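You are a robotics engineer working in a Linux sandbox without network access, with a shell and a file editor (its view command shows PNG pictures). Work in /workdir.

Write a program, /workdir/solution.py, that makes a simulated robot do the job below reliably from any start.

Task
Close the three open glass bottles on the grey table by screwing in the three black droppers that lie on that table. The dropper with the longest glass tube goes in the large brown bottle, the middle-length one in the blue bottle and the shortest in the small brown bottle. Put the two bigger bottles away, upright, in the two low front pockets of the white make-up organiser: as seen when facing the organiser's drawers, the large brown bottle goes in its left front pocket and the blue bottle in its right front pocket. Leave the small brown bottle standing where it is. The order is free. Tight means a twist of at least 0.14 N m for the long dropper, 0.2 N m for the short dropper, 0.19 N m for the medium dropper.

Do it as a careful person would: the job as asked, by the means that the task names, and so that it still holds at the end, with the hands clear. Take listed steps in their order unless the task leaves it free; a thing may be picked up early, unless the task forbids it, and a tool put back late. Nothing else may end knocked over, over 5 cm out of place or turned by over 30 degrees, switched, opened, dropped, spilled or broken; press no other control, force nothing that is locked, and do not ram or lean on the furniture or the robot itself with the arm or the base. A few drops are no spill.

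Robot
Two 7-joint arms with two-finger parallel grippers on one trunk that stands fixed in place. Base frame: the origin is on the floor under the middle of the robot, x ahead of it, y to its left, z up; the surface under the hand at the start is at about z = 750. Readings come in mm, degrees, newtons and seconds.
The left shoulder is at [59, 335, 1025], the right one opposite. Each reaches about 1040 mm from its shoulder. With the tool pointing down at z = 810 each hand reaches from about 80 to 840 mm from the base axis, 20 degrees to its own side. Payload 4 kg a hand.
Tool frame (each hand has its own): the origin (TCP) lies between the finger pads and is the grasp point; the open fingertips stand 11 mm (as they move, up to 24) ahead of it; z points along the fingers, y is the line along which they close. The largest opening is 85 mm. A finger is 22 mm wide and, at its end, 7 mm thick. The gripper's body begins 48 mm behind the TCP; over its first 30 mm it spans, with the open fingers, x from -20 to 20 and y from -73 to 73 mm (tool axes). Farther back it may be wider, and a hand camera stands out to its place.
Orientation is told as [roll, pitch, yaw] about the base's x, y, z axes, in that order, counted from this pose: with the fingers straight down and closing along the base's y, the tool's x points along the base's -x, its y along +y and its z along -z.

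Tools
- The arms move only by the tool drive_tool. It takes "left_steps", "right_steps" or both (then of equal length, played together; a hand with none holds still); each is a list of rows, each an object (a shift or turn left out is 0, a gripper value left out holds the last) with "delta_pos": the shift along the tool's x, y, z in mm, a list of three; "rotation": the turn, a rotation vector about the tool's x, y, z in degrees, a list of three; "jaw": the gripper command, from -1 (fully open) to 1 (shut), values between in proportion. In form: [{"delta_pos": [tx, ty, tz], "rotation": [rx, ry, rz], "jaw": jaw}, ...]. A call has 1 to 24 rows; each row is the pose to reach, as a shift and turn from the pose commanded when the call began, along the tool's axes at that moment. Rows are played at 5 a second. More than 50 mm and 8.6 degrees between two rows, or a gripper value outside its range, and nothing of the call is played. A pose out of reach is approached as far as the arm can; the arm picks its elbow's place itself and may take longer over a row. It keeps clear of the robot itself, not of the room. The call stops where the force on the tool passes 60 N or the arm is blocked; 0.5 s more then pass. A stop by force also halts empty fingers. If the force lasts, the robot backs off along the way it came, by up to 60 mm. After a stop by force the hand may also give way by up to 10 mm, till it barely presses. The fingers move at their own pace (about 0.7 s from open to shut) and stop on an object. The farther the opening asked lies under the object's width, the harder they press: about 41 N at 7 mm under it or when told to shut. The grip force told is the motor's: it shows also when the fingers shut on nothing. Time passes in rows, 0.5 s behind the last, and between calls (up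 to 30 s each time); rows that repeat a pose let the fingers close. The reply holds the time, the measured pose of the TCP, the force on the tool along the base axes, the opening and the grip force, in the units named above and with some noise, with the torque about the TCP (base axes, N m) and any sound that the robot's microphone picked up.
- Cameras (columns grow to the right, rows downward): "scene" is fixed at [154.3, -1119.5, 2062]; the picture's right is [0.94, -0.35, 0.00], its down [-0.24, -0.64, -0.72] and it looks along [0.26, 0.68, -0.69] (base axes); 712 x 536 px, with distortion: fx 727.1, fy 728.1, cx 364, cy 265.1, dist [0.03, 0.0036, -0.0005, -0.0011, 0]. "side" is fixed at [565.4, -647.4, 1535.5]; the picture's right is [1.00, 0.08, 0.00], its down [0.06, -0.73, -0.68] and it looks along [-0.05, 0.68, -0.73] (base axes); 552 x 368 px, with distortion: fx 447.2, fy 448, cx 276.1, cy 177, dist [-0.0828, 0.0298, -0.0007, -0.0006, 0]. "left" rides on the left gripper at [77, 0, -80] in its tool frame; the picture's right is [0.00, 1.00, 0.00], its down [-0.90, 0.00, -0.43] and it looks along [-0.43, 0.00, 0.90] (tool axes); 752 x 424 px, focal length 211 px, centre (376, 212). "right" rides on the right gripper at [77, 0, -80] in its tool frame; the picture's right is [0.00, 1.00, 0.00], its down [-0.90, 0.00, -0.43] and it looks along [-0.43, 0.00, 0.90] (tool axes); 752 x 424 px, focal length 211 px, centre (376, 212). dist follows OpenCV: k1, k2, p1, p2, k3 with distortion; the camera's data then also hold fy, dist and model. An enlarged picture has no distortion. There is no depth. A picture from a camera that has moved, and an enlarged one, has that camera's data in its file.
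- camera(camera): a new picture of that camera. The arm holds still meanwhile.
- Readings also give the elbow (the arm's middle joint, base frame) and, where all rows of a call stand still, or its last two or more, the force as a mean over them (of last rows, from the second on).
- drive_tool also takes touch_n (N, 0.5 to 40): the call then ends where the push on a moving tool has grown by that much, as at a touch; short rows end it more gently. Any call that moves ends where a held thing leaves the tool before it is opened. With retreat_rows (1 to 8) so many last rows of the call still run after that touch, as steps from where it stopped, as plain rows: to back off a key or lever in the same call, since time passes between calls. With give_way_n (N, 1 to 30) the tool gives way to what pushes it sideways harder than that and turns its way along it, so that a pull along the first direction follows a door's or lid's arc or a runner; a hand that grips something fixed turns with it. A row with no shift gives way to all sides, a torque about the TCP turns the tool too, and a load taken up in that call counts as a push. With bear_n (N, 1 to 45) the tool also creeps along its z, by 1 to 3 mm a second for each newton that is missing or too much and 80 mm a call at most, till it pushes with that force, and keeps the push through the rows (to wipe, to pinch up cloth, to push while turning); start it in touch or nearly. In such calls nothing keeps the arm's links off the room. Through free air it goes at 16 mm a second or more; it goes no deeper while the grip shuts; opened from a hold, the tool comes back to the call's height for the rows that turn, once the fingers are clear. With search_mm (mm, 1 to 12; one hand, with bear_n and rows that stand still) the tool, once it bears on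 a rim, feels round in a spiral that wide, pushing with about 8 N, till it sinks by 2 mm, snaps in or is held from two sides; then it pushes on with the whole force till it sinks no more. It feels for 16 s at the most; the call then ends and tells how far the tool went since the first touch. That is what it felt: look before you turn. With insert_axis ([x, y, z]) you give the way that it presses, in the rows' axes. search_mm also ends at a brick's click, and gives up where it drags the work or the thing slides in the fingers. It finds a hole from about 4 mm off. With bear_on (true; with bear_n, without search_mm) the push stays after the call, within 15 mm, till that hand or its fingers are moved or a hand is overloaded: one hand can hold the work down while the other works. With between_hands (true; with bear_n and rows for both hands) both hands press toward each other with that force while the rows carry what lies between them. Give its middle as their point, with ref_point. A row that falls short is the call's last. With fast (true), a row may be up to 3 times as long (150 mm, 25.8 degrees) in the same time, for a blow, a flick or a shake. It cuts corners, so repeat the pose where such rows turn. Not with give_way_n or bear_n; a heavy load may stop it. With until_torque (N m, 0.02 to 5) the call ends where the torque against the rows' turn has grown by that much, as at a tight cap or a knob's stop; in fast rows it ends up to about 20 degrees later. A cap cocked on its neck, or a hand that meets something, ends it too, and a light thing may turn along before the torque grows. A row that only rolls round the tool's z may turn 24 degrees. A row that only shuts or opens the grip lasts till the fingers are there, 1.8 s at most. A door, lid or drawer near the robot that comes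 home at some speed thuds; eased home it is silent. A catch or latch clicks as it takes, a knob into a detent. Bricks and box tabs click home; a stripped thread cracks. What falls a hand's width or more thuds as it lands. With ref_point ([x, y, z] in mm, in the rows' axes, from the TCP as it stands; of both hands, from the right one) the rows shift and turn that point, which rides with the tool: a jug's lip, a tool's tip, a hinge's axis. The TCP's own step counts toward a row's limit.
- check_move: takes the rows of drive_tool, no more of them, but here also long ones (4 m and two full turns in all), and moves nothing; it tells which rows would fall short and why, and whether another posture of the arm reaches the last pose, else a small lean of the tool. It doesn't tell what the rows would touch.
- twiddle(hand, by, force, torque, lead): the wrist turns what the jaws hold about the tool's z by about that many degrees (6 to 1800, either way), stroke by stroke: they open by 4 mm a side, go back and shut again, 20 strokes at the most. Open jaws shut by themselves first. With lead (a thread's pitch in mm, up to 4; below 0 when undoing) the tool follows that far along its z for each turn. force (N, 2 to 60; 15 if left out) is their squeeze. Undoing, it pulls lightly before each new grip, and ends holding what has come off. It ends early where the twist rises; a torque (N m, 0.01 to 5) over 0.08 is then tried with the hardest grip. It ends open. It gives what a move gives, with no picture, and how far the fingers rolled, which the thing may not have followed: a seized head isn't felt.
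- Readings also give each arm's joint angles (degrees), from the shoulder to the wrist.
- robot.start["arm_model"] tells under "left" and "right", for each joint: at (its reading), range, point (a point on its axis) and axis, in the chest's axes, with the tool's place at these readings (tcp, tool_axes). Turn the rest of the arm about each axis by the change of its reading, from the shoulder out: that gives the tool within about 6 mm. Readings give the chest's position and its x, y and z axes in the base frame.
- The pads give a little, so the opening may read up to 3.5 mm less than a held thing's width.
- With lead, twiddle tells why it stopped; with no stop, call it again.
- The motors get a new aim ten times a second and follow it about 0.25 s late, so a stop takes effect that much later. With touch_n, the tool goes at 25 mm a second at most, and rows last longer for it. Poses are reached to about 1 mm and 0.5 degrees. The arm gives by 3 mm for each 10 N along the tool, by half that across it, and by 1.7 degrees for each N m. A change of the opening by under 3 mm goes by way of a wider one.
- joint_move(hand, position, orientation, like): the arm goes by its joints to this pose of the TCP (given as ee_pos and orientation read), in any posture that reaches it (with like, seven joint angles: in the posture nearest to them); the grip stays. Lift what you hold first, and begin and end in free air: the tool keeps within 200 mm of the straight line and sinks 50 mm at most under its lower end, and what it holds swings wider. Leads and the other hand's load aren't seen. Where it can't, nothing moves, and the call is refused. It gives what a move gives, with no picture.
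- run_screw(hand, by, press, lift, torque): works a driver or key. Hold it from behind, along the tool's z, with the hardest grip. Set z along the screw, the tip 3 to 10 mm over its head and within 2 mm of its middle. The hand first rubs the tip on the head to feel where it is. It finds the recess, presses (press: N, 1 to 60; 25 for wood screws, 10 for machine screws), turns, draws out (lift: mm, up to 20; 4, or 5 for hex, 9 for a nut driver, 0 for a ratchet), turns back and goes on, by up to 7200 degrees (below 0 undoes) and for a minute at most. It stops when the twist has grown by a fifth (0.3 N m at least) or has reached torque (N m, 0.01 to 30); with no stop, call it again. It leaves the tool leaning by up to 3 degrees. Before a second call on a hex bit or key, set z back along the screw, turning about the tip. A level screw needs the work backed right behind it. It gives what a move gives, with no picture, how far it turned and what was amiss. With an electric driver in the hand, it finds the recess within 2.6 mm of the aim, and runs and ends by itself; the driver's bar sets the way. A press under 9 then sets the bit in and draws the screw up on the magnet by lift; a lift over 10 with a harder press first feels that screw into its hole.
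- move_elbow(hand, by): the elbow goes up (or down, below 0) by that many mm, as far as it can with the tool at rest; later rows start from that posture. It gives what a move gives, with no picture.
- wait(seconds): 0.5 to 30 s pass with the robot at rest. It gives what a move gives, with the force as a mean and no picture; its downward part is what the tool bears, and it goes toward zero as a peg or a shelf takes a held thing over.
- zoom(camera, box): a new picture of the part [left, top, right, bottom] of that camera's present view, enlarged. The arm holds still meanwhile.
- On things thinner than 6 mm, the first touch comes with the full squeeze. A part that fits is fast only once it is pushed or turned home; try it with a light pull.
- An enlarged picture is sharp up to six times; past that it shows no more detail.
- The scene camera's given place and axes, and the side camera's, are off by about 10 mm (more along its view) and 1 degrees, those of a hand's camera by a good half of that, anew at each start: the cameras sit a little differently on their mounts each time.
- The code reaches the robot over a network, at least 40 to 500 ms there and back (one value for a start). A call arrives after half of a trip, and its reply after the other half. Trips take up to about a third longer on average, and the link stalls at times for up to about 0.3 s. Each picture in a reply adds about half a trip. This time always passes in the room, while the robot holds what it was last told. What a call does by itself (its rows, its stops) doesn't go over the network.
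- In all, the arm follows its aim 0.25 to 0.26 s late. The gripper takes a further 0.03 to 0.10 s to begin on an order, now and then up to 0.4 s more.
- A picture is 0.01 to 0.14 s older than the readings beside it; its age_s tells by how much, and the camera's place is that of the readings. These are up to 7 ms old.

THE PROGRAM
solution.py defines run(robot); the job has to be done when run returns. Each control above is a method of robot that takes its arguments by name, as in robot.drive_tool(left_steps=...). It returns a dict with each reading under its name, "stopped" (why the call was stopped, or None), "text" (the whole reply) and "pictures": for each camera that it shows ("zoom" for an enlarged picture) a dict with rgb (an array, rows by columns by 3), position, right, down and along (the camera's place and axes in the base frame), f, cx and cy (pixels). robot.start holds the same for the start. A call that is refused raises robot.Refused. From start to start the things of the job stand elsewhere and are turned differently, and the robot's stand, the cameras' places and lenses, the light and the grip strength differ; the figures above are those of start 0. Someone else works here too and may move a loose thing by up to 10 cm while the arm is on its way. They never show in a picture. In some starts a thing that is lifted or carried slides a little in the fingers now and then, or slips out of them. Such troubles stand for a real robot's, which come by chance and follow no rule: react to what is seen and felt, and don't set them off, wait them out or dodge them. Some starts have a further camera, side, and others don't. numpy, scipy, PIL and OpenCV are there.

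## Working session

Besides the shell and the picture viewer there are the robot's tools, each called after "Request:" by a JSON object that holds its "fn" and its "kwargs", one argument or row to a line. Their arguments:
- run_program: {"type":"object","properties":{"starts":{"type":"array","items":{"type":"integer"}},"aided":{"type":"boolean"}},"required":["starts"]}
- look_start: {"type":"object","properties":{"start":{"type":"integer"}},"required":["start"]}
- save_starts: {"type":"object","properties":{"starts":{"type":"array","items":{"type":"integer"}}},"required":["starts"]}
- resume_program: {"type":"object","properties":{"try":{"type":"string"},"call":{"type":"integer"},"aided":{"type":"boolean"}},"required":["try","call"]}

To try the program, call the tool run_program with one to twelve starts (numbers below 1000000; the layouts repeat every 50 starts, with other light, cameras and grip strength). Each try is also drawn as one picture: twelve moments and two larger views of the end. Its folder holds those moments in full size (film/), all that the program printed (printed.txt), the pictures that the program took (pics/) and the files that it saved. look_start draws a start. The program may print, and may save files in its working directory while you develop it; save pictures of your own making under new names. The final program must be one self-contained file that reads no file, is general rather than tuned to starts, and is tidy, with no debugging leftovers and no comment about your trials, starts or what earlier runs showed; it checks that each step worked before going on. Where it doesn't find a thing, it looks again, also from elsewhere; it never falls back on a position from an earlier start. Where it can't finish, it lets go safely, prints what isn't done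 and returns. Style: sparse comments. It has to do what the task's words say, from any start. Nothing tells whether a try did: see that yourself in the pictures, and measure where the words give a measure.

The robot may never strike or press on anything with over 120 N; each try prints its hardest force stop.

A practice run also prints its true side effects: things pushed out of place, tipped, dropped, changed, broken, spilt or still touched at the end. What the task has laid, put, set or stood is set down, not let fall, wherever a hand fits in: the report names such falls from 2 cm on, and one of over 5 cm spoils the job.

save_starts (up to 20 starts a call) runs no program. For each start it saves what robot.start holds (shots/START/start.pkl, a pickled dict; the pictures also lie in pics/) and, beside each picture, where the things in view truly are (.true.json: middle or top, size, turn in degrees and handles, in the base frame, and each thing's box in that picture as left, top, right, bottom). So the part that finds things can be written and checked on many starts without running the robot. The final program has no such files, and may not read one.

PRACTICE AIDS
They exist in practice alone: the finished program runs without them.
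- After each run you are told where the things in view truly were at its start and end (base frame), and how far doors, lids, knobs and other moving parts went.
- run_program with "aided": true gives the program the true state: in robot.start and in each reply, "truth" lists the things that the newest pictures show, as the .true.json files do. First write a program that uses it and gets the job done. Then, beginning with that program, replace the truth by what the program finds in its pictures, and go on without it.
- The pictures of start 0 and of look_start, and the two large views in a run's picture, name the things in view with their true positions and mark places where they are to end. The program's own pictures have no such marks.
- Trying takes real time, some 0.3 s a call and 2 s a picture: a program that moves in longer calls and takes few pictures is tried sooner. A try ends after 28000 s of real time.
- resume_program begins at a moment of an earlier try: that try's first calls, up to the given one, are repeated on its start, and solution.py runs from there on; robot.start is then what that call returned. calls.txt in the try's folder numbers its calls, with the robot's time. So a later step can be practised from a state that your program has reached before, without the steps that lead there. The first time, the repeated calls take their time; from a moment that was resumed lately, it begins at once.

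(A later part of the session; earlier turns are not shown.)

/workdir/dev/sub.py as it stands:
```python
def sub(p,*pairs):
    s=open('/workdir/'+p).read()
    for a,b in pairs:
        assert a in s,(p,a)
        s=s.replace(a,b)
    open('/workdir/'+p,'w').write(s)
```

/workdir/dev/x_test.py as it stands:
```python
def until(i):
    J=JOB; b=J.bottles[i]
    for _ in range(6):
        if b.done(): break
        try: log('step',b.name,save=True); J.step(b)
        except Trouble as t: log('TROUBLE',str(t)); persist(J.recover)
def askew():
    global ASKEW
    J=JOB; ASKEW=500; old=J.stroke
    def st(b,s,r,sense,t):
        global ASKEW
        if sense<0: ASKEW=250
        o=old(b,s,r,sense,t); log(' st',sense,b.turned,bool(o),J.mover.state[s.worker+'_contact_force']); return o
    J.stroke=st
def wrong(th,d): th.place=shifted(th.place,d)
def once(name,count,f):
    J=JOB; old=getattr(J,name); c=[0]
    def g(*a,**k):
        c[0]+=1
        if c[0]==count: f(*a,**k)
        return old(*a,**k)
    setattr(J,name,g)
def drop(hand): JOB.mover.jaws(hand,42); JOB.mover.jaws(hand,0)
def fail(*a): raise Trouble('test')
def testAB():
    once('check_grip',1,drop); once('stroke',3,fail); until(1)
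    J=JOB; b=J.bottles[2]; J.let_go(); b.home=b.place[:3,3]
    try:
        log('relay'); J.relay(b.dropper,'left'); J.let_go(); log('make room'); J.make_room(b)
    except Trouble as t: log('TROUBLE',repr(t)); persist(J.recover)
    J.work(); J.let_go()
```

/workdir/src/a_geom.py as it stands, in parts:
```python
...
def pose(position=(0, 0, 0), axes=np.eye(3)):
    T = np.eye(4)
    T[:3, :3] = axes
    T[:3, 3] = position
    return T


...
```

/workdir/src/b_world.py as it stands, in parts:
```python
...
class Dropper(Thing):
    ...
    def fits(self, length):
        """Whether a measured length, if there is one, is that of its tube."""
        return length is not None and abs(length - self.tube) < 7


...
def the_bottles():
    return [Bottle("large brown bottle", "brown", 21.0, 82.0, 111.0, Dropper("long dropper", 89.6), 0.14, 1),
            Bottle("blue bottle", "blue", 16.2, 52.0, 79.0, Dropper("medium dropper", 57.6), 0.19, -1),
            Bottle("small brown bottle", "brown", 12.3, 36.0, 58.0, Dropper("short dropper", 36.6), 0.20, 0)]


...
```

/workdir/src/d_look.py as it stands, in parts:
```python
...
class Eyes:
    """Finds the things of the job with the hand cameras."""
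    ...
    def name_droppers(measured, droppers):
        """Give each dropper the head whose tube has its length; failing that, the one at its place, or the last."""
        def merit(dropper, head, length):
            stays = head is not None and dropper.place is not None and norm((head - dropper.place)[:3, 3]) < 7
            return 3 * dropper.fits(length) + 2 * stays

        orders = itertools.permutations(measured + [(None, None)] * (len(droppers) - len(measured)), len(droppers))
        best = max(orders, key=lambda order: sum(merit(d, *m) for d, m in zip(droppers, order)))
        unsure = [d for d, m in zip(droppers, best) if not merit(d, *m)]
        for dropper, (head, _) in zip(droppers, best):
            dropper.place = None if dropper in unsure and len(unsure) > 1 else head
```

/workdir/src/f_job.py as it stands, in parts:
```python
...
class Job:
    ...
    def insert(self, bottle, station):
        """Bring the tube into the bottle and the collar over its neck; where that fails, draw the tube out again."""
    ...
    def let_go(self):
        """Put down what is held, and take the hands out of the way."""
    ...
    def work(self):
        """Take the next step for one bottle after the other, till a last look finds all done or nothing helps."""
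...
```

Request:
{"fn": "resume_program", "kwargs": {
  "try": "039_start106",
  "call": 85,
  "aided": true
}}

```text
start 106: the program ran to its end; ended at 2897 s after 1442 calls; force stops 0; side effects: none; picture: runs/040_start106/film.png
truly, at the start (base frame, mm): large dropper bottle middle [731.0, 102.0, 805.0], turned 55.0 degrees; lavender bottle middle [690.0, -163.0, 789.0], turned 26.0 degrees; slim dropper bottle middle [711.0, -54.0, 779.0], turned -33.0 degrees; organiser right front pocket top [859.0, -215.0, 757.0], turned -90.0 degrees; long dropper middle [546.0, 210.0, 758.0], turned -90.0 degrees; medium dropper middle [530.0, -130.0, 760.0], turned -90.0 degrees; short dropper middle [584.0, 65.0, 761.0], turned 165.0 degrees
truly, at the end (base frame, mm): large dropper bottle middle [861.0, 57.0, 812.0], turned 55.0 degrees; lavender bottle middle [690.0, -165.0, 789.0], turned 28.0 degrees; slim dropper bottle middle [711.0, -54.0, 779.0], turned -34.0 degrees; organiser right front pocket top [859.0, -215.0, 757.0], turned -90.0 degrees; glass stirring rod middle [615.0, -650.0, 753.0], turned -82.0 degrees
truly, parts that move: organiser lid turns from 0 (shut) to 67 (open) degrees: -0 at the start, -0 to -0 on the way, -0 at the end; organiser top drawer slides from 0 (shut) to 140 (open) mm: 0 at the start, 0 to 0 on the way, 0 at the end; swivel mirror turns from 0 (shut) to 180 (open) degrees: 124.1 at the start, 124.1 to 124.1 on the way, 124.1 at the end; organiser bottom drawer slides from 0 (shut) to 140 (open) mm: 0 at the start, 0 to 0 on the way, 0 at the end
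342 629s TROUBLE Trouble('the tube of the medium dropper does not go into the bottle')
481 889s TROUBLE Trouble('the tube of the medium dropper does not go into the bottle')
621 1145s TROUBLE Trouble('the tube of the medium dropper does not go into the bottle')
758 1406s TROUBLE Trouble('the tube of the medium dropper does not go into the bottle')
1067 1942s TROUBLE Trouble('the tube of the medium dropper does not go into the bottle')
1527 2897s END [(True, np.True_), (False, False), (True, True)]
```

```bash
cd /workdir && cp dev/final_v3.py solution.py; grep -E 'matches|tubes|survey|lengths|TROUBLE| dropper \[| step |closed|grip' runs/040_start106/log.txt | cut -c1-170
```

```text
85 158s step large brown bottle
104 203s dropper [ 520.5 -129.8  760.6    0.     0. ] |T104 [546.0, 210.0, 758.0] y-90.0 t85
133 258s grip [-2.9 -0.3 26.9] [-0.734, 0.002, 0.679] 1.0 |T133 [546.0, 210.0, 758.0] y-90.0 t85 err [  52.4  183.5 -206.8]
The large brown bottle is closed with the long dropper, to a twist of 0.27 N m.
211 387s step large brown bottle
238 445s step blue bottle
255 478s dropper [522.  210.1 760.3   0.    4.8] |T255 [861.0, 57.0, 846.0] y109.0 t0
287 530s grip [-3.4 -0.  25.9] [-0.651, 0.004, 0.759] 2.8 |T287 [861.0, 57.0, 846.0] y109.0 t0 err [-114.9 -205.  -156.2]
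299 552s grip [-4.3  0.3 25.2] [-0.629, -0.017, 0.777] 2.7 |T299 [861.0, 57.0, 846.0] y109.0 t0 err [-112.2 -207.2 -156.1]
313 577s grip [-4.6  0.5 24.9] [-0.628, -0.001, 0.778] 2.4 |T313 [861.0, 57.0, 846.0] y109.0 t0 err [-112.4 -206.1 -157.8]
342 629s TROUBLE Trouble('the tube of the medium dropper does not go into the bottle')
381 714s lengths [88.5 28. ]
381 714s step blue bottle
397 747s dropper [563.  -23.  761.2   1.1   5. ] |T397 [861.0, 57.0, 846.0] y109.0 t0
426 797s grip [-4.1  0.3 26.1] [-0.665, -0.019, 0.746] 2.6 |T426 [861.0, 57.0, 846.0] y109.0 t0 err [  1.3 277.3 -62.1]
439 818s grip [-5.2  0.  25.2] [-0.651, -0.001, 0.759] 2.5 |T439 [861.0, 57.0, 846.0] y109.0 t0 err [  0.2 277.2 -57.2]
452 840s grip [-5.9 -0.1 24.6] [-0.657, -0.001, 0.754] 2.3 |T452 [861.0, 57.0, 846.0] y109.0 t0 err [  1.1 276.  -61.1]
481 889s TROUBLE Trouble('the tube of the medium dropper does not go into the bottle')
518 966s lengths [89. 28.]
518 966s step blue bottle
534 999s dropper [562.4 -23.9 761.    1.1   5.1] |T534 [861.0, 57.0, 846.0] y109.0 t0
562 1046s grip [-3.9 -0.1 26.5] [-0.641, 0.014, 0.767] 2.4 |T562 [861.0, 57.0, 846.0] y109.0 t0 err [  1.9 277.5 -57.9]
575 1068s grip [-4.3 -0.3 26.2] [-0.652, 0.011, 0.758] 2.3 |T575 [861.0, 57.0, 846.0] y109.0 t0 err [  3.1 275.8 -62.2]
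589 1091s grip [-4.4  0.1 26. ] [-0.674, -0.006, 0.739] 2.3 |T589 [861.0, 57.0, 846.0] y109.0 t0 err [  3.3 277.7 -60.3]
621 1145s TROUBLE Trouble('the tube of the medium dropper does not go into the bottle')
660 1223s lengths [88.5 26.5]
660 1223s step blue bottle
675 1256s dropper [564.4 -22.4 761.4   1.1   5.1] |T675 [861.0, 57.0, 846.0] y109.0 t0
707 1311s grip [-3.8  0.  26.8] [-0.64, 0.0, 0.768] 1.6 |T707 [861.0, 57.0, 846.0] y109.0 t0 err [-33.4 267.1 -89.5]
719 1333s grip [-5.1 -0.  25.8] [-0.638, -0.004, 0.77] 2.1 |T719 [861.0, 57.0, 846.0] y109.0 t0 err [-37.5 266.4 -90. ]
733 1357s grip [-4.8 -0.2 26.1] [-0.634, 0.007, 0.774] 1.8 |T733 [861.0, 57.0, 846.0] y109.0 t0 err [-35.5 267.6 -86.9]
758 1406s TROUBLE Trouble('the tube of the medium dropper does not go into the bottle')
794 1488s lengths [32.  88.5]
794 1488s step small brown bottle
809 1525s dropper [ 583.9   65.5  761.2 -105.4   -0.1] |T809 [584.0, 65.0, 761.0] y165.0 t90
836 1578s grip [-4.3  0.1 26. ] [-0.733, -0.003, 0.681] 2.3 |T836 [711.0, -54.0, 860.0] y-35.0 t2 err [ 0.2  0.5 -0.4]
The small brown bottle is closed with the short dropper, to a twist of 0.31 N m.
955 1751s step blue bottle
977 1791s dropper [562.4 -20.2 761.2  -0.3   4.9] |T977 [861.0, 57.0, 846.0] y109.0 t0
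1006 1840s grip [-5.5  0.1 24.9] [-0.615, -0.017, 0.788] 2.0 |T1006 [861.0, 57.0, 846.0] y109.0 t0 err [  0.6 277.5 -59.8]
1023 1868s grip [-6.9 -0.3 23.9] [-0.584, 0.006, 0.812] 2.1 |T1023 [861.0, 57.0, 846.0] y109.0 t0 err [ -3.7 278.  -53.8]
1038 1892s grip [-6.8  0.2 23.9] [-0.599, -0.009, 0.8] 2.3 |T1038 [861.0, 57.0, 846.0] y109.0 t0 err [ -2.3 277.3 -60.4]
1067 1942s TROUBLE Trouble('the tube of the medium dropper does not go into the bottle')
1094 2011s lengths [87.5]
1094 2011s step blue bottle
1112 2058s dropper [560.2  21.3 760.8 -35.3   5.2] |T1112 [861.0, 57.0, 846.0] y109.0 t0
1144 2111s grip [-3.9 -0.1 26.3] [-0.643, 0.009, 0.766] 2.9 |T1144 [861.0, 57.0, 846.0] y109.0 t0 err [-116.5 -207.7 -155.6]
1159 2135s grip [-4.2 -0.3 26.1] [-0.642, 0.016, 0.767] 2.2 |T1159 [861.0, 57.0, 846.0] y109.0 t0 err [-119.7 -207.1 -156.2]
1172 2157s grip [-5.  -0.2 25.4] [-0.612, -0.004, 0.791] 2.2 |T1172 [861.0, 57.0, 846.0] y109.0 t0 err [-117.4 -209.6 -154.7]
1200 2207s TROUBLE Trouble('the tube of the medium dropper does not go into the bottle')
1236 2302s lengths [87.5]
1236 2302s step blue bottle
1254 2337s dropper [561.8 -22.4 761.4  34.6   5. ] |T1254 [861.0, 57.0, 846.0] y109.0 t0
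1286 2388s grip [-3.5 -0.1 26.4] [-0.654, 0.011, 0.756] 2.1 |T1286 [861.0, 57.0, 846.0] y109.0 t0 err [  3.3 277.1 -59.3]
1299 2412s grip [-3.3 -0.2 26.6] [-0.674, 0.017, 0.739] 2.3 |T1299 [861.0, 57.0, 846.0] y109.0 t0 err [  6.9 278.2 -61. ]
1313 2437s grip [-4.  -0.4 25.9] [-0.667, 0.021, 0.745] 2.3 |T1313 [861.0, 57.0, 846.0] y109.0 t0 err [  7.3 276.4 -63.4]
1337 2479s TROUBLE Trouble('the tube of the medium dropper does not go into the bottle')
1364 2547s lengths [87.]
1364 2547s step blue bottle
1382 2596s dropper [565.1  16.7 760.7 -33.7   5.1] |T1382 [861.0, 57.0, 846.0] y109.0 t0
1416 2651s grip [-5.   0.3 26.8] [-0.654, 0.005, 0.757] 2.8 |T1416 [861.0, 57.0, 846.0] y109.0 t0 err [-117.2 -206.8 -157.4]
1430 2675s grip [-5.2  0.4 26.7] [-0.643, -0.012, 0.765] 2.9 |T1430 [861.0, 57.0, 846.0] y109.0 t0 err [-112.2 -209.  -157.8]
1444 2698s grip [-5.4 -0.5 26.5] [-0.646, 0.012, 0.763] 2.9 |T1444 [861.0, 57.0, 846.0] y109.0 t0 err [-114.3 -206.2 -160.3]
1473 2750s TROUBLE Trouble('the tube of the medium dropper does not go into the bottle')
1508 2845s lengths [87.]
1525 2872s lengths [87.5]
```

```bash
cd /workdir && python - <<'EOF'
import sys; sys.path.insert(0,'dev')
from sub import sub
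sub('src/d_look.py',
('''            return 3 * dropper.fits(length) + 2 * stays
''','''            fits = dropper.fits(length) and sum(dropper.fits(other) for _, other in measured) == 1
            return 3 * fits + 2 * stays
'''),
("Give each dropper the head whose tube has its length; failing that, the one at its place, or the last.","Give each dropper the only head with its length of tube; else the one at its place, or the last one."))
EOF
cat > dev/t44.py <<'EOF'
exec(open('/workdir/dev/env.py').read())
D=[b.dropper for b in the_bottles()]; P=[pose((500,y,760)) for y in (0,100,200,300)]
def name(before,meas,D=D):
    for d,k in zip(D,before): d.place=None if k is None else P[k]
    Eyes.name_droppers([(P[k],l) for k,l in meas],D); return [None if d.place is None else int(d.place[1,3]/100) for d in D]
N=[None]*3
for a in [(N,[(0,57),(1,89),(2,36)]),(N,[(0,111),(1,88),(2,35)]),(N,[(0,55),(1,57),(2,35)]),(N,[(0,57),(2,35)]),([0,1,2],[(0,57),(1,89),(2,36)]),
          ([0,1,2],[(0,57),(1,57),(2,None)]),([0,1,2],[(0,88),(3,20),(2,28)]),([0,1,2],[]),([],[(0,3)],[]),([],[],[])]: print(a[:2],'->',name(*a))
EOF
python dev/t44.py
cat > dev/x_r.py <<'EOF'
RESUME=('039_start142',91,'[setattr(d,"place",None) for d in JOB.eyes.droppers]; JOB.work(); JOB.let_go()')
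EOF
./build.sh dev/x_j.py dev/x_test.py dev/x_r.py
```

```text
([None, None, None], [(0, 57), (1, 89), (2, 36)]) -> [1, 0, 2]
([None, None, None], [(0, 111), (1, 88), (2, 35)]) -> [1, 0, 2]
([None, None, None], [(0, 55), (1, 57), (2, 35)]) -> [None, None, 2]
([None, None, None], [(0, 57), (2, 35)]) -> [None, 0, 2]
([0, 1, 2], [(0, 57), (1, 89), (2, 36)]) -> [1, 0, 2]
([0, 1, 2], [(0, 57), (1, 57), (2, None)]) -> [0, 1, 2]
([0, 1, 2], [(0, 88), (3, 20), (2, 28)]) -> [0, 3, 2]
([0, 1, 2], []) -> [None, None, None]
([], [(0, 3)]) -> []
([], []) -> []
```

Request:
{"fn": "resume_program", "kwargs": {
  "try": "039_start142",
  "call": 91,
  "aided": true
}}

```text
start 142: the program ran to its end; ended at 971 s after 456 calls; force stops 0; side effects: none; picture: runs/041_start142/film.png
truly, at the start (base frame, mm): large dropper bottle middle [647.0, 102.0, 805.0], turned 98.0 degrees; lavender bottle middle [612.0, -151.0, 789.0], turned 160.0 degrees; slim dropper bottle middle [643.0, -29.0, 779.0], turned 7.0 degrees; organiser left front pocket top [794.0, 53.0, 757.0], turned -90.0 degrees; organiser right front pocket top [794.0, -216.0, 757.0], turned -90.0 degrees; long dropper middle [546.0, 110.0, 758.0], turned -90.0 degrees; medium dropper middle [530.0, -230.0, 760.0], turned -90.0 degrees; short dropper middle [584.0, -35.0, 761.0], turned 165.0 degrees; perfume cap middle [799.0, -65.0, 909.0], turned -82.0 degrees; perfume bottle middle [799.0, -65.0, 861.0], turned -82.0 degrees; organiser lid middle [828.0, -81.0, 870.0], turned to -0.0 degrees (shut 0.0, open 67.0); swivel mirror middle [881.0, -81.0, 988.0], turned to 124.1 degrees (shut 0.0, open 180.0); organiser top drawer middle [831.0, -81.0, 830.0], slid to 0.0 (shut 0.0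, open 140.0); make-up organiser middle [840.0, -82.0, 879.0], turned -90.0 degrees; organiser bottom drawer middle [831.0, -81.0, 773.0], slid to 0.0 (shut 0.0, open 140.0)
truly, at the end (base frame, mm): large dropper bottle middle [794.0, 57.0, 812.0], turned 98.0 degrees; lavender bottle middle [794.0, -216.0, 796.0], turned 158.0 degrees; slim dropper bottle middle [642.0, -29.0, 779.0], turned 5.0 degrees; organiser left front pocket top [794.0, 53.0, 757.0], turned -90.0 degrees; organiser right front pocket top [794.0, -215.0, 757.0], turned -90.0 degrees
truly, parts that move: organiser lid turns from 0 (shut) to 67 (open) degrees: -0 at the start, -0 to -0 on the way, -0 at the end; swivel mirror turns from 0 (shut) to 180 (open) degrees: 124.1 at the start, 124.1 to 124.2 on the way, 124.2 at the end; organiser top drawer slides from 0 (shut) to 140 (open) mm: 0 at the start, 0 to 0 on the way, 0 at the end; organiser bottom drawer slides from 0 (shut) to 140 (open) mm: 0 at the start, 0 to 0 on the way, 0 at the end
93 183s TROUBLE Unseen('the large brown bottle or its dropper is not to be seen')
547 971s END [(True, np.True_), (True, np.True_), (True, True)]
```

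```bash
cd /workdir && cp dev/final_v3.py solution.py; grep -E 'lengths|TROUBLE| dropper \[| step |closed' runs/041_start142/log.txt | cut -c1-140
```

```text
91 165s step large brown bottle
93 183s TROUBLE Unseen('the large brown bottle or its dropper is not to be seen')
120 224s lengths [37.5 56.5 83. ]
120 224s step large brown bottle
135 255s dropper [520.6 109.6 760.4   0.2   5.2] |T135 [546.0, 110.0, 758.0] y-90.0 t85
The large brown bottle is closed with the long dropper, to a twist of 0.25 N m.
222 402s step large brown bottle
248 457s step blue bottle
268 490s dropper [ 518.7 -229.8  760.6   -0.     0.2] |T268 [530.0, -230.0, 760.0] y-90.0 t90
The blue bottle is closed with the medium dropper, to a twist of 0.30 N m.
367 641s step blue bottle
396 697s step small brown bottle
411 727s dropper [ 583.2  -35.6  760.6 -106.1   -0.8] |T411 [584.0, -35.0, 761.0] y165.0 t90
419 750s step small brown bottle
437 779s dropper [476.3 -12.9 760.6   0.2  -0.2] |T437 [476.0, -13.0, 760.0] y-90.0 t90
The small brown bottle is closed with the short dropper, to a twist of 0.34 N m.
545 952s lengths []
```

```bash
cd /workdir && python final.py && cp solution.py dev/final_v4.py && wc -l solution.py && diff <(cat dev/final_v3.py) solution.py | head -300
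```

```text
once: ['_light', '_robot', '_brown', '_blue', '_dark']
attrs never read: set()
long: []
2040 lines
2039 solution.py
233a234,237
>     def fits(self, length):
>         """Whether a measured length, if there is one, is that of its tube."""
>         return length is not None and abs(length - self.tube) < 7
> 
813c817
< def calibrate(views, sightings, table):
---
> def calibrate(mounts, sightings, table):
816,817c820,821
<     sightings holds, for each head, its frame in each view that shows it. Gives the table's height,
<     the frames of the heads and, for each view, the share of the outline that matches.
---
>     sightings holds, for each head, its frame and its trace in each view that shows it. Gives the table's
>     height, the frames of the heads and, for each view, the share of the outline that matches.
819,823c823,824
<     mounts = {v.hand: v.mount for v in views}
<     hands = list(mounts)
<     first = 6 * len(hands) + 2
<     x = np.concatenate([mounts[h] for h in hands] + [[table, 0.0]]
<                        + [lying_values(next(iter(s.values()))) for s in sightings])
---
>     first = 14
>     x = np.concatenate([np.zeros(12), (table, 0.0)] + [lying_values(next(iter(s.values()))[0]) for s in sightings])
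831c832
<         return np.concatenate([t.misfit(places[k], y[6 * hands.index(v.hand):][:6], y[first - 1])
---
>         return np.concatenate([t.misfit(places[k], y[6 * HANDS.index(v.hand):][:6], y[first - 1])
835c836
<         rows = [y[6 * i:6 * i + 6] / (5, 5, 9, 0.55, 0.55, 0.55) for i in range(len(hands))]
---
>         rows = [y[6 * i:6 * i + 6] / (5, 5, 9, 0.55, 0.55, 0.55) for i in range(2)]
839,840c840,841
<     traces = [Trace(v, sightings[k][v], HEAD, "dark", 1) for k, v in pairs]
<     for softness in (100, 10, 3, 1, 1):
---
>     traces = [sightings[k][v][1] for k, v in pairs]
>     for softness in (100, 20, 6, 3, 2, 1.5):
842c843
<         for i, h in enumerate(hands):
---
>         for i, h in enumerate(HANDS):
844c845
<         if softness < 10:
---
>         if softness < 3:
846c847
<     return x[first - 2], [lying(head(x, k)) for k in range(len(sightings))], {t.view: t.match for t in traces}
---
>     return x[first - 2], [lying(head(x, k)) for k in range(len(sightings))], [t.match for t in traces]
1217c1218
<         Gives the heads, each with the length of its tube.
---
>         Gives the heads, each with the length of its tube once the cameras are corrected.
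1218a1220,1225
>         def known():
>             return [head for head, length in found if self.doubt > 1 or any(d.fits(length) for d in self.droppers)]
> 
>         def enough():
>             return len(found) >= heads and len(known()) >= heads - 1
> 
1224,1225c1231,1232
<             for head in self.heads(wide) if len(found) < heads else []:
<                 if all(norm((head - other)[:2, 3]) > 22 for other in caps + [h for h, _ in found]):
---
>             for head in [] if enough() else self.heads(wide):
>                 if all(norm((head - other)[:2, 3]) > 22 for other in caps + known()):
1226a1234
>                     found = [f for f in found if norm((head - f[0])[:2, 3]) > 22]
1228c1236
<             if not bottles and not organiser and len(found) >= heads:
---
>             if not bottles and not organiser and enough():
1234,1235c1242,1243
<     def calibrate(self, heads):
<         """Look at the heads from many sides to correct the cameras; gives the heads with views of their tubes."""
---
>     def sight(self, heads):
>         """Look at the heads from many sides; gives the sightings of each, and views of its tube."""
1249,1250c1257,1258
<                             if norm((place[:3, 3] - head[:3, 3])[:2]) < 35:
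<                                 sighting[view], seen = place, True
---
>                             if norm((place - head)[:2, 3]) < 35 and place[:3, 2] @ head[:3, 2] > 0.9:
>                                 sighting[view], seen = (place, Trace(view, place, HEAD, "dark", 1)), True
1254,1264c1262,1274
<         kept = [k for k, sighting in enumerate(sightings) if len(sighting) > 1]
<         sightings = [sightings[k] for k in kept]
<         if any(sum(v.hand == h for s in sightings for v in s) < 4 for h in HANDS):
<             raise Trouble("too few good views of the droppers to correct the cameras")
<         for _ in range(2):
<             self.room.table, heads, match = calibrate([v for s in sightings for v in s], sightings, self.room.table)
<             if min(match.values()) > 0.4:
<                 break
<             sightings = [{v: p for v, p in s.items() if match[v] > 0.4} or s for s in sightings]
<         self.doubt = 0.3
<         return [(head, [v for v in tubes[k] if v]) for head, k in zip(heads, kept)]
---
>         return [(sighting, [v for v in tube if v]) for sighting, tube in zip(sightings, tubes) if len(sighting) > 1]
> 
>     def correct_cameras(self, sightings):
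>         """Fit the cameras' mounts to the sightings, of which all but one have to agree; gives the heads."""
>         if all(sum(v.hand == h for s in sightings for v in s) >= 4 for h in HANDS):
>             table, heads, matches = calibrate(self.mounts, sightings, self.room.table)
>             if sorted(matches)[1] > 0.4:
>                 self.room.table, self.doubt = table, 0.3
>                 return heads
>         for mount in self.mounts.values():
>             mount[:] = 0
>         self.doubt = 3.0
>         raise Trouble("too few views of the droppers agree to correct the cameras")
1272c1282,1286
<         measured = [(head, tube_length(views, head) if views else None) for head, views in self.calibrate(heads)]
---
>         seen = self.sight(heads)
>         heads = self.correct_cameras([sighting for sighting, _ in seen])
>         measured = [(head, tube_length(views, head) if views else None) for head, (_, views) in zip(heads, seen)]
>         for dropper in self.droppers:
>             dropper.place = None
1280,1285d1293
<         for dropper in loose[:]:
<             same = [k for k, (head, _) in enumerate(measured)
<                     if dropper.place is not None and np.abs(head - dropper.place)[:3, 3].max() < 5]
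<             if same:
<                 dropper.place = measured.pop(same[0])[0]
<                 loose.remove(dropper)
1302,1307c1310,1318
<         """Give each dropper the head whose tube has its length."""
<         def mismatch(order):
<             return sum(abs(length - d.tube) ** 1.5 for (_, length), d in zip(order, droppers) if length)
< 
<         measured = measured + [(None, None)] * (len(droppers) - len(measured))
<         best = min(itertools.permutations(measured, len(droppers)), key=mismatch)
---
>         """Give each dropper the only head with its length of tube; else the one at its place, or the last one."""
>         def merit(dropper, head, length):
>             stays = head is not None and dropper.place is not None and norm((head - dropper.place)[:3, 3]) < 7
>             fits = dropper.fits(length) and sum(dropper.fits(other) for _, other in measured) == 1
>             return 3 * fits + 2 * stays
> 
>         orders = itertools.permutations(measured + [(None, None)] * (len(droppers) - len(measured)), len(droppers))
>         best = max(orders, key=lambda order: sum(merit(d, *m) for d, m in zip(droppers, order)))
>         unsure = [d for d, m in zip(droppers, best) if not merit(d, *m)]
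1309c1320
<             dropper.place = head
---
>             dropper.place = None if dropper in unsure and len(unsure) > 1 else head
```

Request:
{"fn": "run_program", "kwargs": {
  "starts": [156,192,109,110,111,112,113,114,115,116]
}}

```text
start 156: the program ran to its end; ended at 1056 s after 545 calls; force stops 0; side effects: none; picture: runs/042_start156/film.png
truly, at the start (base frame, mm): large dropper bottle middle [731.0, 102.0, 805.0], turned 55.0 degrees; lavender bottle middle [690.0, -163.0, 789.0], turned 25.0 degrees; slim dropper bottle middle [711.0, -54.0, 779.0], turned -33.0 degrees; organiser right front pocket top [859.0, -215.0, 757.0], turned -90.0 degrees; medium dropper middle [530.0, -130.0, 760.0], turned -90.0 degrees; long dropper middle [546.0, 210.0, 758.0], turned -90.0 degrees; short dropper middle [584.0, 65.0, 761.0], turned 165.0 degrees; perfume cap middle [863.0, -64.0, 909.0], turned -82.0 degrees; perfume bottle middle [863.0, -64.0, 861.0], turned -82.0 degrees
truly, at the end (base frame, mm): large dropper bottle middle [860.0, 55.0, 812.0], turned 54.0 degrees; lavender bottle middle [861.0, -217.0, 796.0], turned 25.0 degrees; slim dropper bottle middle [712.0, -54.0, 779.0], turned -33.0 degrees; organiser left front pocket top [859.0, 54.0, 757.0], turned -90.0 degrees; organiser right front pocket top [859.0, -215.0, 757.0], turned -90.0 degrees; glass stirring rod middle [615.0, -650.0, 753.0], turned -82.0 degrees
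truly, parts that move: organiser lid turns from 0 (shut) to 67 (open) degrees: -0 at the start, -0 to -0 on the way, -0 at the end; organiser top drawer slides from 0 (shut) to 140 (open) mm: 0 at the start, 0 to 0 on the way, 0 at the end; swivel mirror turns from 0 (shut) to 180 (open) degrees: 124.1 at the start, 124.1 to 124.2 on the way, 124.2 at the end; organiser bottom drawer slides from 0 (shut) to 140 (open) mm: 0 at the start, 0 to 0 on the way, 0 at the end
The large brown bottle is closed with the long dropper, to a twist of 0.31 N m.
Setback: the blue bottle or its dropper is not to be seen
The blue bottle is closed with the medium dropper, to a twist of 0.32 N m.
The small brown bottle is closed with the short dropper, to a twist of 0.33 N m.
Done: all three bottles are closed and in their places.

start 192: the program ran to its end; ended at 1002 s after 563 calls; force stops 0; side effects: none; picture: runs/042_start192/film.png
truly, at the start (base frame, mm): large dropper bottle middle [647.0, 102.0, 805.0], turned 98.0 degrees; lavender bottle middle [612.0, -151.0, 789.0], turned 160.0 degrees; slim dropper bottle middle [643.0, -29.0, 779.0], turned 7.0 degrees; organiser right front pocket top [794.0, -216.0, 757.0], turned -90.0 degrees; medium dropper middle [530.0, -230.0, 760.0], turned -90.0 degrees; long dropper middle [546.0, 110.0, 758.0], turned -90.0 degrees; short dropper middle [584.0, -35.0, 761.0], turned 165.0 degrees; perfume cap middle [799.0, -65.0, 909.0], turned -82.0 degrees; perfume bottle middle [799.0, -65.0, 861.0], turned -82.0 degrees
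truly, at the end (base frame, mm): large dropper bottle middle [794.0, 55.0, 812.0], turned 98.0 degrees; lavender bottle middle [794.0, -219.0, 796.0], turned 157.0 degrees; slim dropper bottle middle [644.0, -29.0, 779.0], turned 5.0 degrees; organiser right front pocket top [794.0, -215.0, 757.0], turned -90.0 degrees
truly, parts that move: organiser lid turns from 0 (shut) to 67 (open) degrees: -0 at the start, -0 to -0 on the way, -0 at the end; organiser top drawer slides from 0 (shut) to 140 (open) mm: 0 at the start, 0 to 0 on the way, 0 at the end; swivel mirror turns from 0 (shut) to 180 (open) degrees: 124.1 at the start, 124.1 to 124.2 on the way, 124.2 at the end; organiser bottom drawer slides from 0 (shut) to 140 (open) mm: 0 at the start, 0 to 0 on the way, 0 at the end
The large brown bottle is closed with the long dropper, to a twist of 0.32 N m.
The blue bottle is closed with the medium dropper, to a twist of 0.31 N m.
The small brown bottle is closed with the short dropper, to a twist of 0.32 N m.
Done: all three bottles are closed and in their places.

start 109: the program ran to its end; ended at 866 s after 499 calls; force stops 0; side effects: none; picture: runs/042_start109/film.png
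truly, at the start (base frame, mm): large dropper bottle middle [704.0, 3.0, 805.0], turned -46.0 degrees; lavender bottle middle [671.0, -155.0, 789.0], turned -51.0 degrees; slim dropper bottle middle [711.0, -75.0, 779.0], turned -50.0 degrees; organiser left front pocket top [859.0, 29.0, 757.0], turned -90.0 degrees; organiser right front pocket top [859.0, -240.0, 757.0], turned -90.0 degrees; long dropper middle [546.0, 160.0, 758.0], turned -90.0 degrees; medium dropper middle [529.0, -180.0, 760.0], turned -90.0 degrees; short dropper middle [584.0, 15.0, 761.0], turned 165.0 degrees
truly, at the end (base frame, mm): large dropper bottle middle [862.0, 32.0, 812.0], turned -46.0 degrees; lavender bottle middle [861.0, -240.0, 796.0], turned -50.0 degrees; slim dropper bottle middle [711.0, -76.0, 779.0], turned -52.0 degrees; organiser right front pocket top [859.0, -240.0, 757.0], turned -90.0 degrees
truly, parts that move: organiser lid turns from 0 (shut) to 67 (open) degrees: -0 at the start, -0 to -0 on the way, -0 at the end; organiser top drawer slides from 0 (shut) to 140 (open) mm: 0 at the start, 0 to 0 on the way, 0 at the end; swivel mirror turns from 0 (shut) to 180 (open) degrees: 124.1 at the start, 124.1 to 124.2 on the way, 124.2 at the end; organiser bottom drawer slides from 0 (shut) to 140 (open) mm: 0 at the start, 0 to 0 on the way, 0 at the end; oil pump slides from 0 (shut) to 15 (open) mm: -0 at the start, -0 to -0 on the way, -0 at the end
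The large brown bottle is closed with the long dropper, to a twist of 0.25 N m.
The blue bottle is closed with the medium dropper, to a twist of 0.31 N m.
The small brown bottle is closed with the short dropper, to a twist of 0.31 N m.
Done: all three bottles are closed and in their places.

start 110: the program ran to its end; ended at 930 s after 510 calls; force stops 0; side effects: none; picture: runs/042_start110/film.png
truly, at the start (base frame, mm): large dropper bottle middle [722.0, 268.0, 805.0], turned -70.0 degrees; lavender bottle middle [661.0, -22.0, 789.0], turned 155.0 degrees; slim dropper bottle middle [704.0, 131.0, 779.0], turned 0.0 degrees; organiser right front pocket top [859.0, -31.0, 757.0], turned -90.0 degrees; medium dropper middle [530.0, -130.0, 760.0], turned -90.0 degrees; short dropper middle [584.0, 65.0, 761.0], turned 165.0 degrees
truly, at the end (base frame, mm): large dropper bottle middle [862.0, 244.0, 812.0], turned -70.0 degrees; lavender bottle middle [862.0, -31.0, 796.0], turned 148.0 degrees; slim dropper bottle middle [705.0, 131.0, 779.0], turned 0.0 degrees; organiser right front pocket top [859.0, -31.0, 757.0], turned -90.0 degrees; glass stirring rod middle [615.0, -650.0, 753.0], turned -82.0 degrees
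truly, parts that move: organiser lid turns from 0 (shut) to 67 (open) degrees: -0 at the start, -0 to -0 on the way, -0 at the end; organiser top drawer slides from 0 (shut) to 140 (open) mm: 0 at the start, 0 to 0 on the way, 0 at the end; swivel mirror turns from 0 (shut) to 180 (open) degrees: 124.1 at the start, 124.1 to 124.2 on the way, 124.2 at the end; organiser bottom drawer slides from 0 (shut) to 140 (open) mm: 0 at the start, 0 to 0 on the way, 0 at the end; oil pump slides from 0 (shut) to 15 (open) mm: -0 at the start, -0 to -0 on the way, -0 at the end
The large brown bottle is closed with the long dropper, to a twist of 0.27 N m.
The blue bottle is closed with the medium dropper, to a twist of 0.33 N m.
The small brown bottle is closed with the short dropper, to a twist of 0.34 N m.
Done: all three bottles are closed and in their places.

start 111: the program ran to its end; ended at 1079 s after 580 calls; force stops 0; side effects: none; picture: runs/042_start111/film.png
truly, at the start (base frame, mm): large dropper bottle middle [707.0, 165.0, 805.0], turned 18.0 degrees; lavender bottle middle [670.0, -96.0, 789.0], turned 56.0 degrees; slim dropper bottle middle [705.0, 60.0, 779.0], turned -20.0 degrees; organiser right front pocket top [837.0, -116.0, 757.0], turned -90.0 degrees; medium dropper middle [580.0, -130.0, 760.0], turned -90.0 degrees; long dropper middle [596.0, 210.0, 758.0], turned -90.0 degrees; short dropper middle [634.0, 65.0, 761.0], turned 165.0 degrees; perfume cap middle [842.0, 35.0, 909.0], turned -82.0 degrees; perfume bottle middle [842.0, 35.0, 861.0], turned -82.0 degrees; organiser lid middle [871.0, 19.0, 870.0], turned to -0.0 degrees (shut 0.0, open 67.0); swivel mirror middle [924.0, 19.0, 988.0], turned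 to 124.1 degrees (shut 0.0, open 180.0); organiser top drawer middle [874.0, 19.0, 830.0], slid to 0.0 (shut 0.0, open 140.0)
truly, at the end (base frame, mm): large dropper bottle middle [837.0, 156.0, 812.0], turned 18.0 degrees; lavender bottle middle [837.0, -116.0, 796.0], turned 55.0 degrees; slim dropper bottle middle [706.0, 59.0, 779.0], turned -24.0 degrees; organiser right front pocket top [837.0, -116.0, 757.0], turned -90.0 degrees
truly, parts that move: organiser lid turns from 0 (shut) to 67 (open) degrees: -0 at the start, -0 to -0 on the way, -0 at the end; swivel mirror turns from 0 (shut) to 180 (open) degrees: 124.1 at the start, 124.1 to 124.2 on the way, 124.2 at the end; organiser top drawer slides from 0 (shut) to 140 (open) mm: 0 at the start, 0 to 0 on the way, 0 at the end; organiser bottom drawer slides from 0 (shut) to 140 (open) mm: 0 at the start, 0 to 0 on the way, 0 at the end
The large brown bottle is closed with the long dropper, to a twist of 0.25 N m.
The blue bottle is closed with the medium dropper, to a twist of 0.30 N m.
The small brown bottle is closed with the short dropper, to a twist of 0.31 N m.
Done: all three bottles are closed and in their places.

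start 112: the program ran to its end; ended at 914 s after 499 calls; force stops 0; side effects: none; picture: runs/042_start112/film.png
truly, at the start (base frame, mm): large dropper bottle middle [709.0, 136.0, 805.0], turned -37.0 degrees; lavender bottle middle [666.0, -112.0, 789.0], turned -57.0 degrees; slim dropper bottle middle [709.0, 13.0, 779.0], turned -92.0 degrees; organiser left front pocket top [859.0, 123.0, 757.0], turned -90.0 degrees; organiser right front pocket top [859.0, -146.0, 757.0], turned -90.0 degrees; medium dropper middle [529.0, -230.0, 760.0], turned -90.0 degrees; long dropper middle [546.0, 110.0, 758.0], turned -90.0 degrees; short dropper middle [584.0, -35.0, 761.0], turned 165.0 degrees; perfume cap middle [864.0, 5.0, 909.0], turned -82.0 degrees; perfume bottle middle [864.0, 5.0, 861.0], turned -82.0 degrees
truly, at the end (base frame, mm): large dropper bottle middle [861.0, 126.0, 812.0], turned -37.0 degrees; lavender bottle middle [859.0, -147.0, 796.0], turned -58.0 degrees; slim dropper bottle middle [709.0, 14.0, 779.0], turned -92.0 degrees; organiser left front pocket top [859.0, 123.0, 757.0], turned -90.0 degrees; organiser right front pocket top [859.0, -146.0, 757.0], turned -90.0 degrees
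truly, parts that move: organiser lid turns from 0 (shut) to 67 (open) degrees: -0 at the start, -0 to -0 on the way, -0 at the end; organiser top drawer slides from 0 (shut) to 140 (open) mm: 0 at the start, 0 to 0 on the way, 0 at the end; swivel mirror turns from 0 (shut) to 180 (open) degrees: 124.1 at the start, 124.1 to 124.2 on the way, 124.2 at the end; organiser bottom drawer slides from 0 (shut) to 140 (open) mm: 0 at the start, 0 to 0 on the way, 0 at the end; oil pump slides from 0 (shut) to 15 (open) mm: -0 at the start, -0 to -0 on the way, -0 at the end
The large brown bottle is closed with the long dropper, to a twist of 0.25 N m.
The blue bottle is closed with the medium dropper, to a twist of 0.29 N m.
The small brown bottle is closed with the short dropper, to a twist of 0.32 N m.
Done: all three bottles are closed and in their places.

start 113: the program ran to its end; ended at 908 s after 548 calls; force stops 0; side effects: none; picture: runs/042_start113/film.png
truly, at the start (base frame, mm): large dropper bottle middle [662.0, 24.0, 805.0], turned -175.0 degrees; lavender bottle middle [618.0, -199.0, 789.0], turned 108.0 degrees; slim dropper bottle middle [676.0, -118.0, 779.0], turned -20.0 degrees; long dropper middle [496.0, 160.0, 758.0], turned -90.0 degrees; medium dropper middle [480.0, -180.0, 760.0], turned -90.0 degrees; short dropper middle [534.0, 15.0, 761.0], turned 165.0 degrees; perfume cap middle [814.0, -143.0, 909.0], turned -82.0 degrees
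truly, at the end (base frame, mm): large dropper bottle middle [810.0, -21.0, 812.0], turned -175.0 degrees; lavender bottle middle [809.0, -295.0, 796.0], turned 107.0 degrees; slim dropper bottle middle [676.0, -117.0, 779.0], turned -24.0 degrees; organiser right front pocket top [809.0, -294.0, 757.0], turned -90.0 degrees; glass stirring rod middle [565.0, -700.0, 753.0], turned -82.0 degrees
truly, parts that move: organiser lid turns from 0 (shut) to 67 (open) degrees: -0 at the start, -0 to -0 on the way, -0 at the end; swivel mirror turns from 0 (shut) to 180 (open) degrees: 124.1 at the start, 124.1 to 124.2 on the way, 124.2 at the end; organiser top drawer slides from 0 (shut) to 140 (open) mm: 0 at the start, 0 to 0 on the way, 0 at the end; organiser bottom drawer slides from 0 (shut) to 140 (open) mm: 0 at the start, 0 to 0 on the way, 0 at the end; oil pump slides from 0 (shut) to 15 (open) mm: -0 at the start, -0 to -0 on the way, -0 at the end
The large brown bottle is closed with the long dropper, to a twist of 0.26 N m.
The blue bottle is closed with the medium dropper, to a twist of 0.33 N m.
The small brown bottle is closed with the short dropper, to a twist of 0.30 N m.
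Done: all three bottles are closed and in their places.

start 114: the program ran to its end; ended at 1025 s after 580 calls; force stops 0; side effects: none; picture: runs/042_start114/film.png
truly, at the start (base frame, mm): large dropper bottle middle [774.0, 8.0, 805.0], turned 133.0 degrees; lavender bottle middle [718.0, -214.0, 789.0], turned -107.0 degrees; slim dropper bottle middle [760.0, -69.0, 779.0], turned -133.0 degrees; organiser left front pocket top [909.0, 8.0, 757.0], turned -90.0 degrees; organiser right front pocket top [909.0, -261.0, 757.0], turned -90.0 degrees; long dropper middle [596.0, 110.0, 758.0], turned -90.0 degrees; medium dropper middle [579.0, -230.0, 760.0], turned -90.0 degrees; short dropper middle [634.0, -35.0, 761.0], turned 165.0 degrees
truly, at the end (base frame, mm): large dropper bottle middle [910.0, 11.0, 812.0], turned 133.0 degrees; lavender bottle middle [912.0, -263.0, 796.0], turned -107.0 degrees; slim dropper bottle middle [761.0, -69.0, 779.0], turned -134.0 degrees; organiser left front pocket top [909.0, 8.0, 757.0], turned -90.0 degrees; organiser right front pocket top [909.0, -261.0, 757.0], turned -90.0 degrees
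truly, parts that move: organiser lid turns from 0 (shut) to 67 (open) degrees: -0 at the start, -0 to -0 on the way, -0 at the end; organiser top drawer slides from 0 (shut) to 140 (open) mm: 0 at the start, 0 to 0 on the way, 0 at the end; organiser bottom drawer slides from 0 (shut) to 140 (open) mm: 0 at the start, 0 to 0 on the way, 0 at the end; swivel mirror turns from 0 (shut) to 180 (open) degrees: 124.1 at the start, 124.1 to 124.2 on the way, 124.2 at the end; oil pump slides from 0 (shut) to 15 (open) mm: -0 at the start, -0 to -0 on the way, -0 at the end
The large brown bottle is closed with the long dropper, to a twist of 0.25 N m.
The blue bottle is closed with the medium dropper, to a twist of 0.31 N m.
The small brown bottle is closed with the short dropper, to a twist of 0.31 N m.
Done: all three bottles are closed and in their places.

start 115: the program ran to its end; ended at 852 s after 507 calls; force stops 0; side effects: none; picture: runs/042_start115/film.png
truly, at the start (base frame, mm): large dropper bottle middle [712.0, 97.0, 805.0], turned 56.0 degrees; lavender bottle middle [660.0, -115.0, 789.0], turned -62.0 degrees; slim dropper bottle middle [713.0, 4.0, 779.0], turned -169.0 degrees; organiser left front pocket top [859.0, 94.0, 757.0], turned -90.0 degrees; organiser right front pocket top [859.0, -175.0, 757.0], turned -90.0 degrees; medium dropper middle [530.0, -130.0, 760.0], turned -90.0 degrees; long dropper middle [546.0, 210.0, 758.0], turned -90.0 degrees; short dropper middle [584.0, 65.0, 761.0], turned 165.0 degrees
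truly, at the end (base frame, mm): large dropper bottle middle [859.0, 97.0, 812.0], turned 54.0 degrees; lavender bottle middle [858.0, -176.0, 796.0], turned -62.0 degrees; slim dropper bottle middle [713.0, 4.0, 779.0], turned -172.0 degrees; organiser left front pocket top [859.0, 94.0, 757.0], turned -90.0 degrees; organiser right front pocket top [859.0, -175.0, 757.0], turned -90.0 degrees; glass stirring rod middle [615.0, -650.0, 753.0], turned -82.0 degrees
truly, parts that move: organiser lid turns from 0 (shut) to 67 (open) degrees: -0 at the start, -0 to -0 on the way, -0 at the end; organiser top drawer slides from 0 (shut) to 140 (open) mm: 0 at the start, 0 to 0 on the way, 0 at the end; swivel mirror turns from 0 (shut) to 180 (open) degrees: 124.1 at the start, 124.1 to 124.2 on the way, 124.2 at the end; organiser bottom drawer slides from 0 (shut) to 140 (open) mm: 0 at the start, 0 to 0 on the way, 0 at the end
The large brown bottle is closed with the long dropper, to a twist of 0.26 N m.
The blue bottle is closed with the medium dropper, to a twist of 0.34 N m.
The small brown bottle is closed with the short dropper, to a twist of 0.31 N m.
Done: all three bottles are closed and in their places.

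start 116: the program ran to its end; ended at 1463 s after 685 calls; force stops 0; side effects: none; picture: runs/042_start116/film.png
truly, at the start (base frame, mm): large dropper bottle middle [717.0, 156.0, 805.0], turned 135.0 degrees; lavender bottle middle [672.0, -117.0, 789.0], turned -67.0 degrees; slim dropper bottle middle [713.0, 58.0, 779.0], turned 164.0 degrees; organiser left front pocket top [859.0, 153.0, 757.0], turned -90.0 degrees; long dropper middle [546.0, 160.0, 758.0], turned -90.0 degrees; medium dropper middle [529.0, -180.0, 760.0], turned -90.0 degrees; short dropper middle [584.0, 15.0, 761.0], turned 165.0 degrees; perfume cap middle [864.0, 35.0, 909.0], turned -82.0 degrees
truly, at the end (base frame, mm): large dropper bottle middle [859.0, 156.0, 812.0], turned 135.0 degrees; lavender bottle middle [859.0, -118.0, 796.0], turned -69.0 degrees; slim dropper bottle middle [713.0, 57.0, 779.0], turned 154.0 degrees; organiser left front pocket top [859.0, 153.0, 757.0], turned -90.0 degrees; organiser right front pocket top [859.0, -116.0, 757.0], turned -90.0 degrees
truly, parts that move: organiser lid turns from 0 (shut) to 67 (open) degrees: -0 at the start, -0 to -0 on the way, -0 at the end; organiser top drawer slides from 0 (shut) to 140 (open) mm: 0 at the start, 0 to 0 on the way, 0 at the end; swivel mirror turns from 0 (shut) to 180 (open) degrees: 124.1 at the start, 124.1 to 130.4 on the way, 130.4 at the end; organiser bottom drawer slides from 0 (shut) to 140 (open) mm: 0 at the start, 0 to 0 on the way, 0 at the end; oil pump slides from 0 (shut) to 15 (open) mm: -0 at the start, -0 to -0 on the way, -0 at the end
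The large brown bottle is closed with the long dropper, to a twist of 0.25 N m.
The blue bottle is closed with the medium dropper, to a twist of 0.29 N m.
Setback: the blue bottle slid in the fingers, and was set down on the way
The small brown bottle is closed with the short dropper, to a twist of 0.33 N m.
Done: all three bottles are closed and in their places.
```

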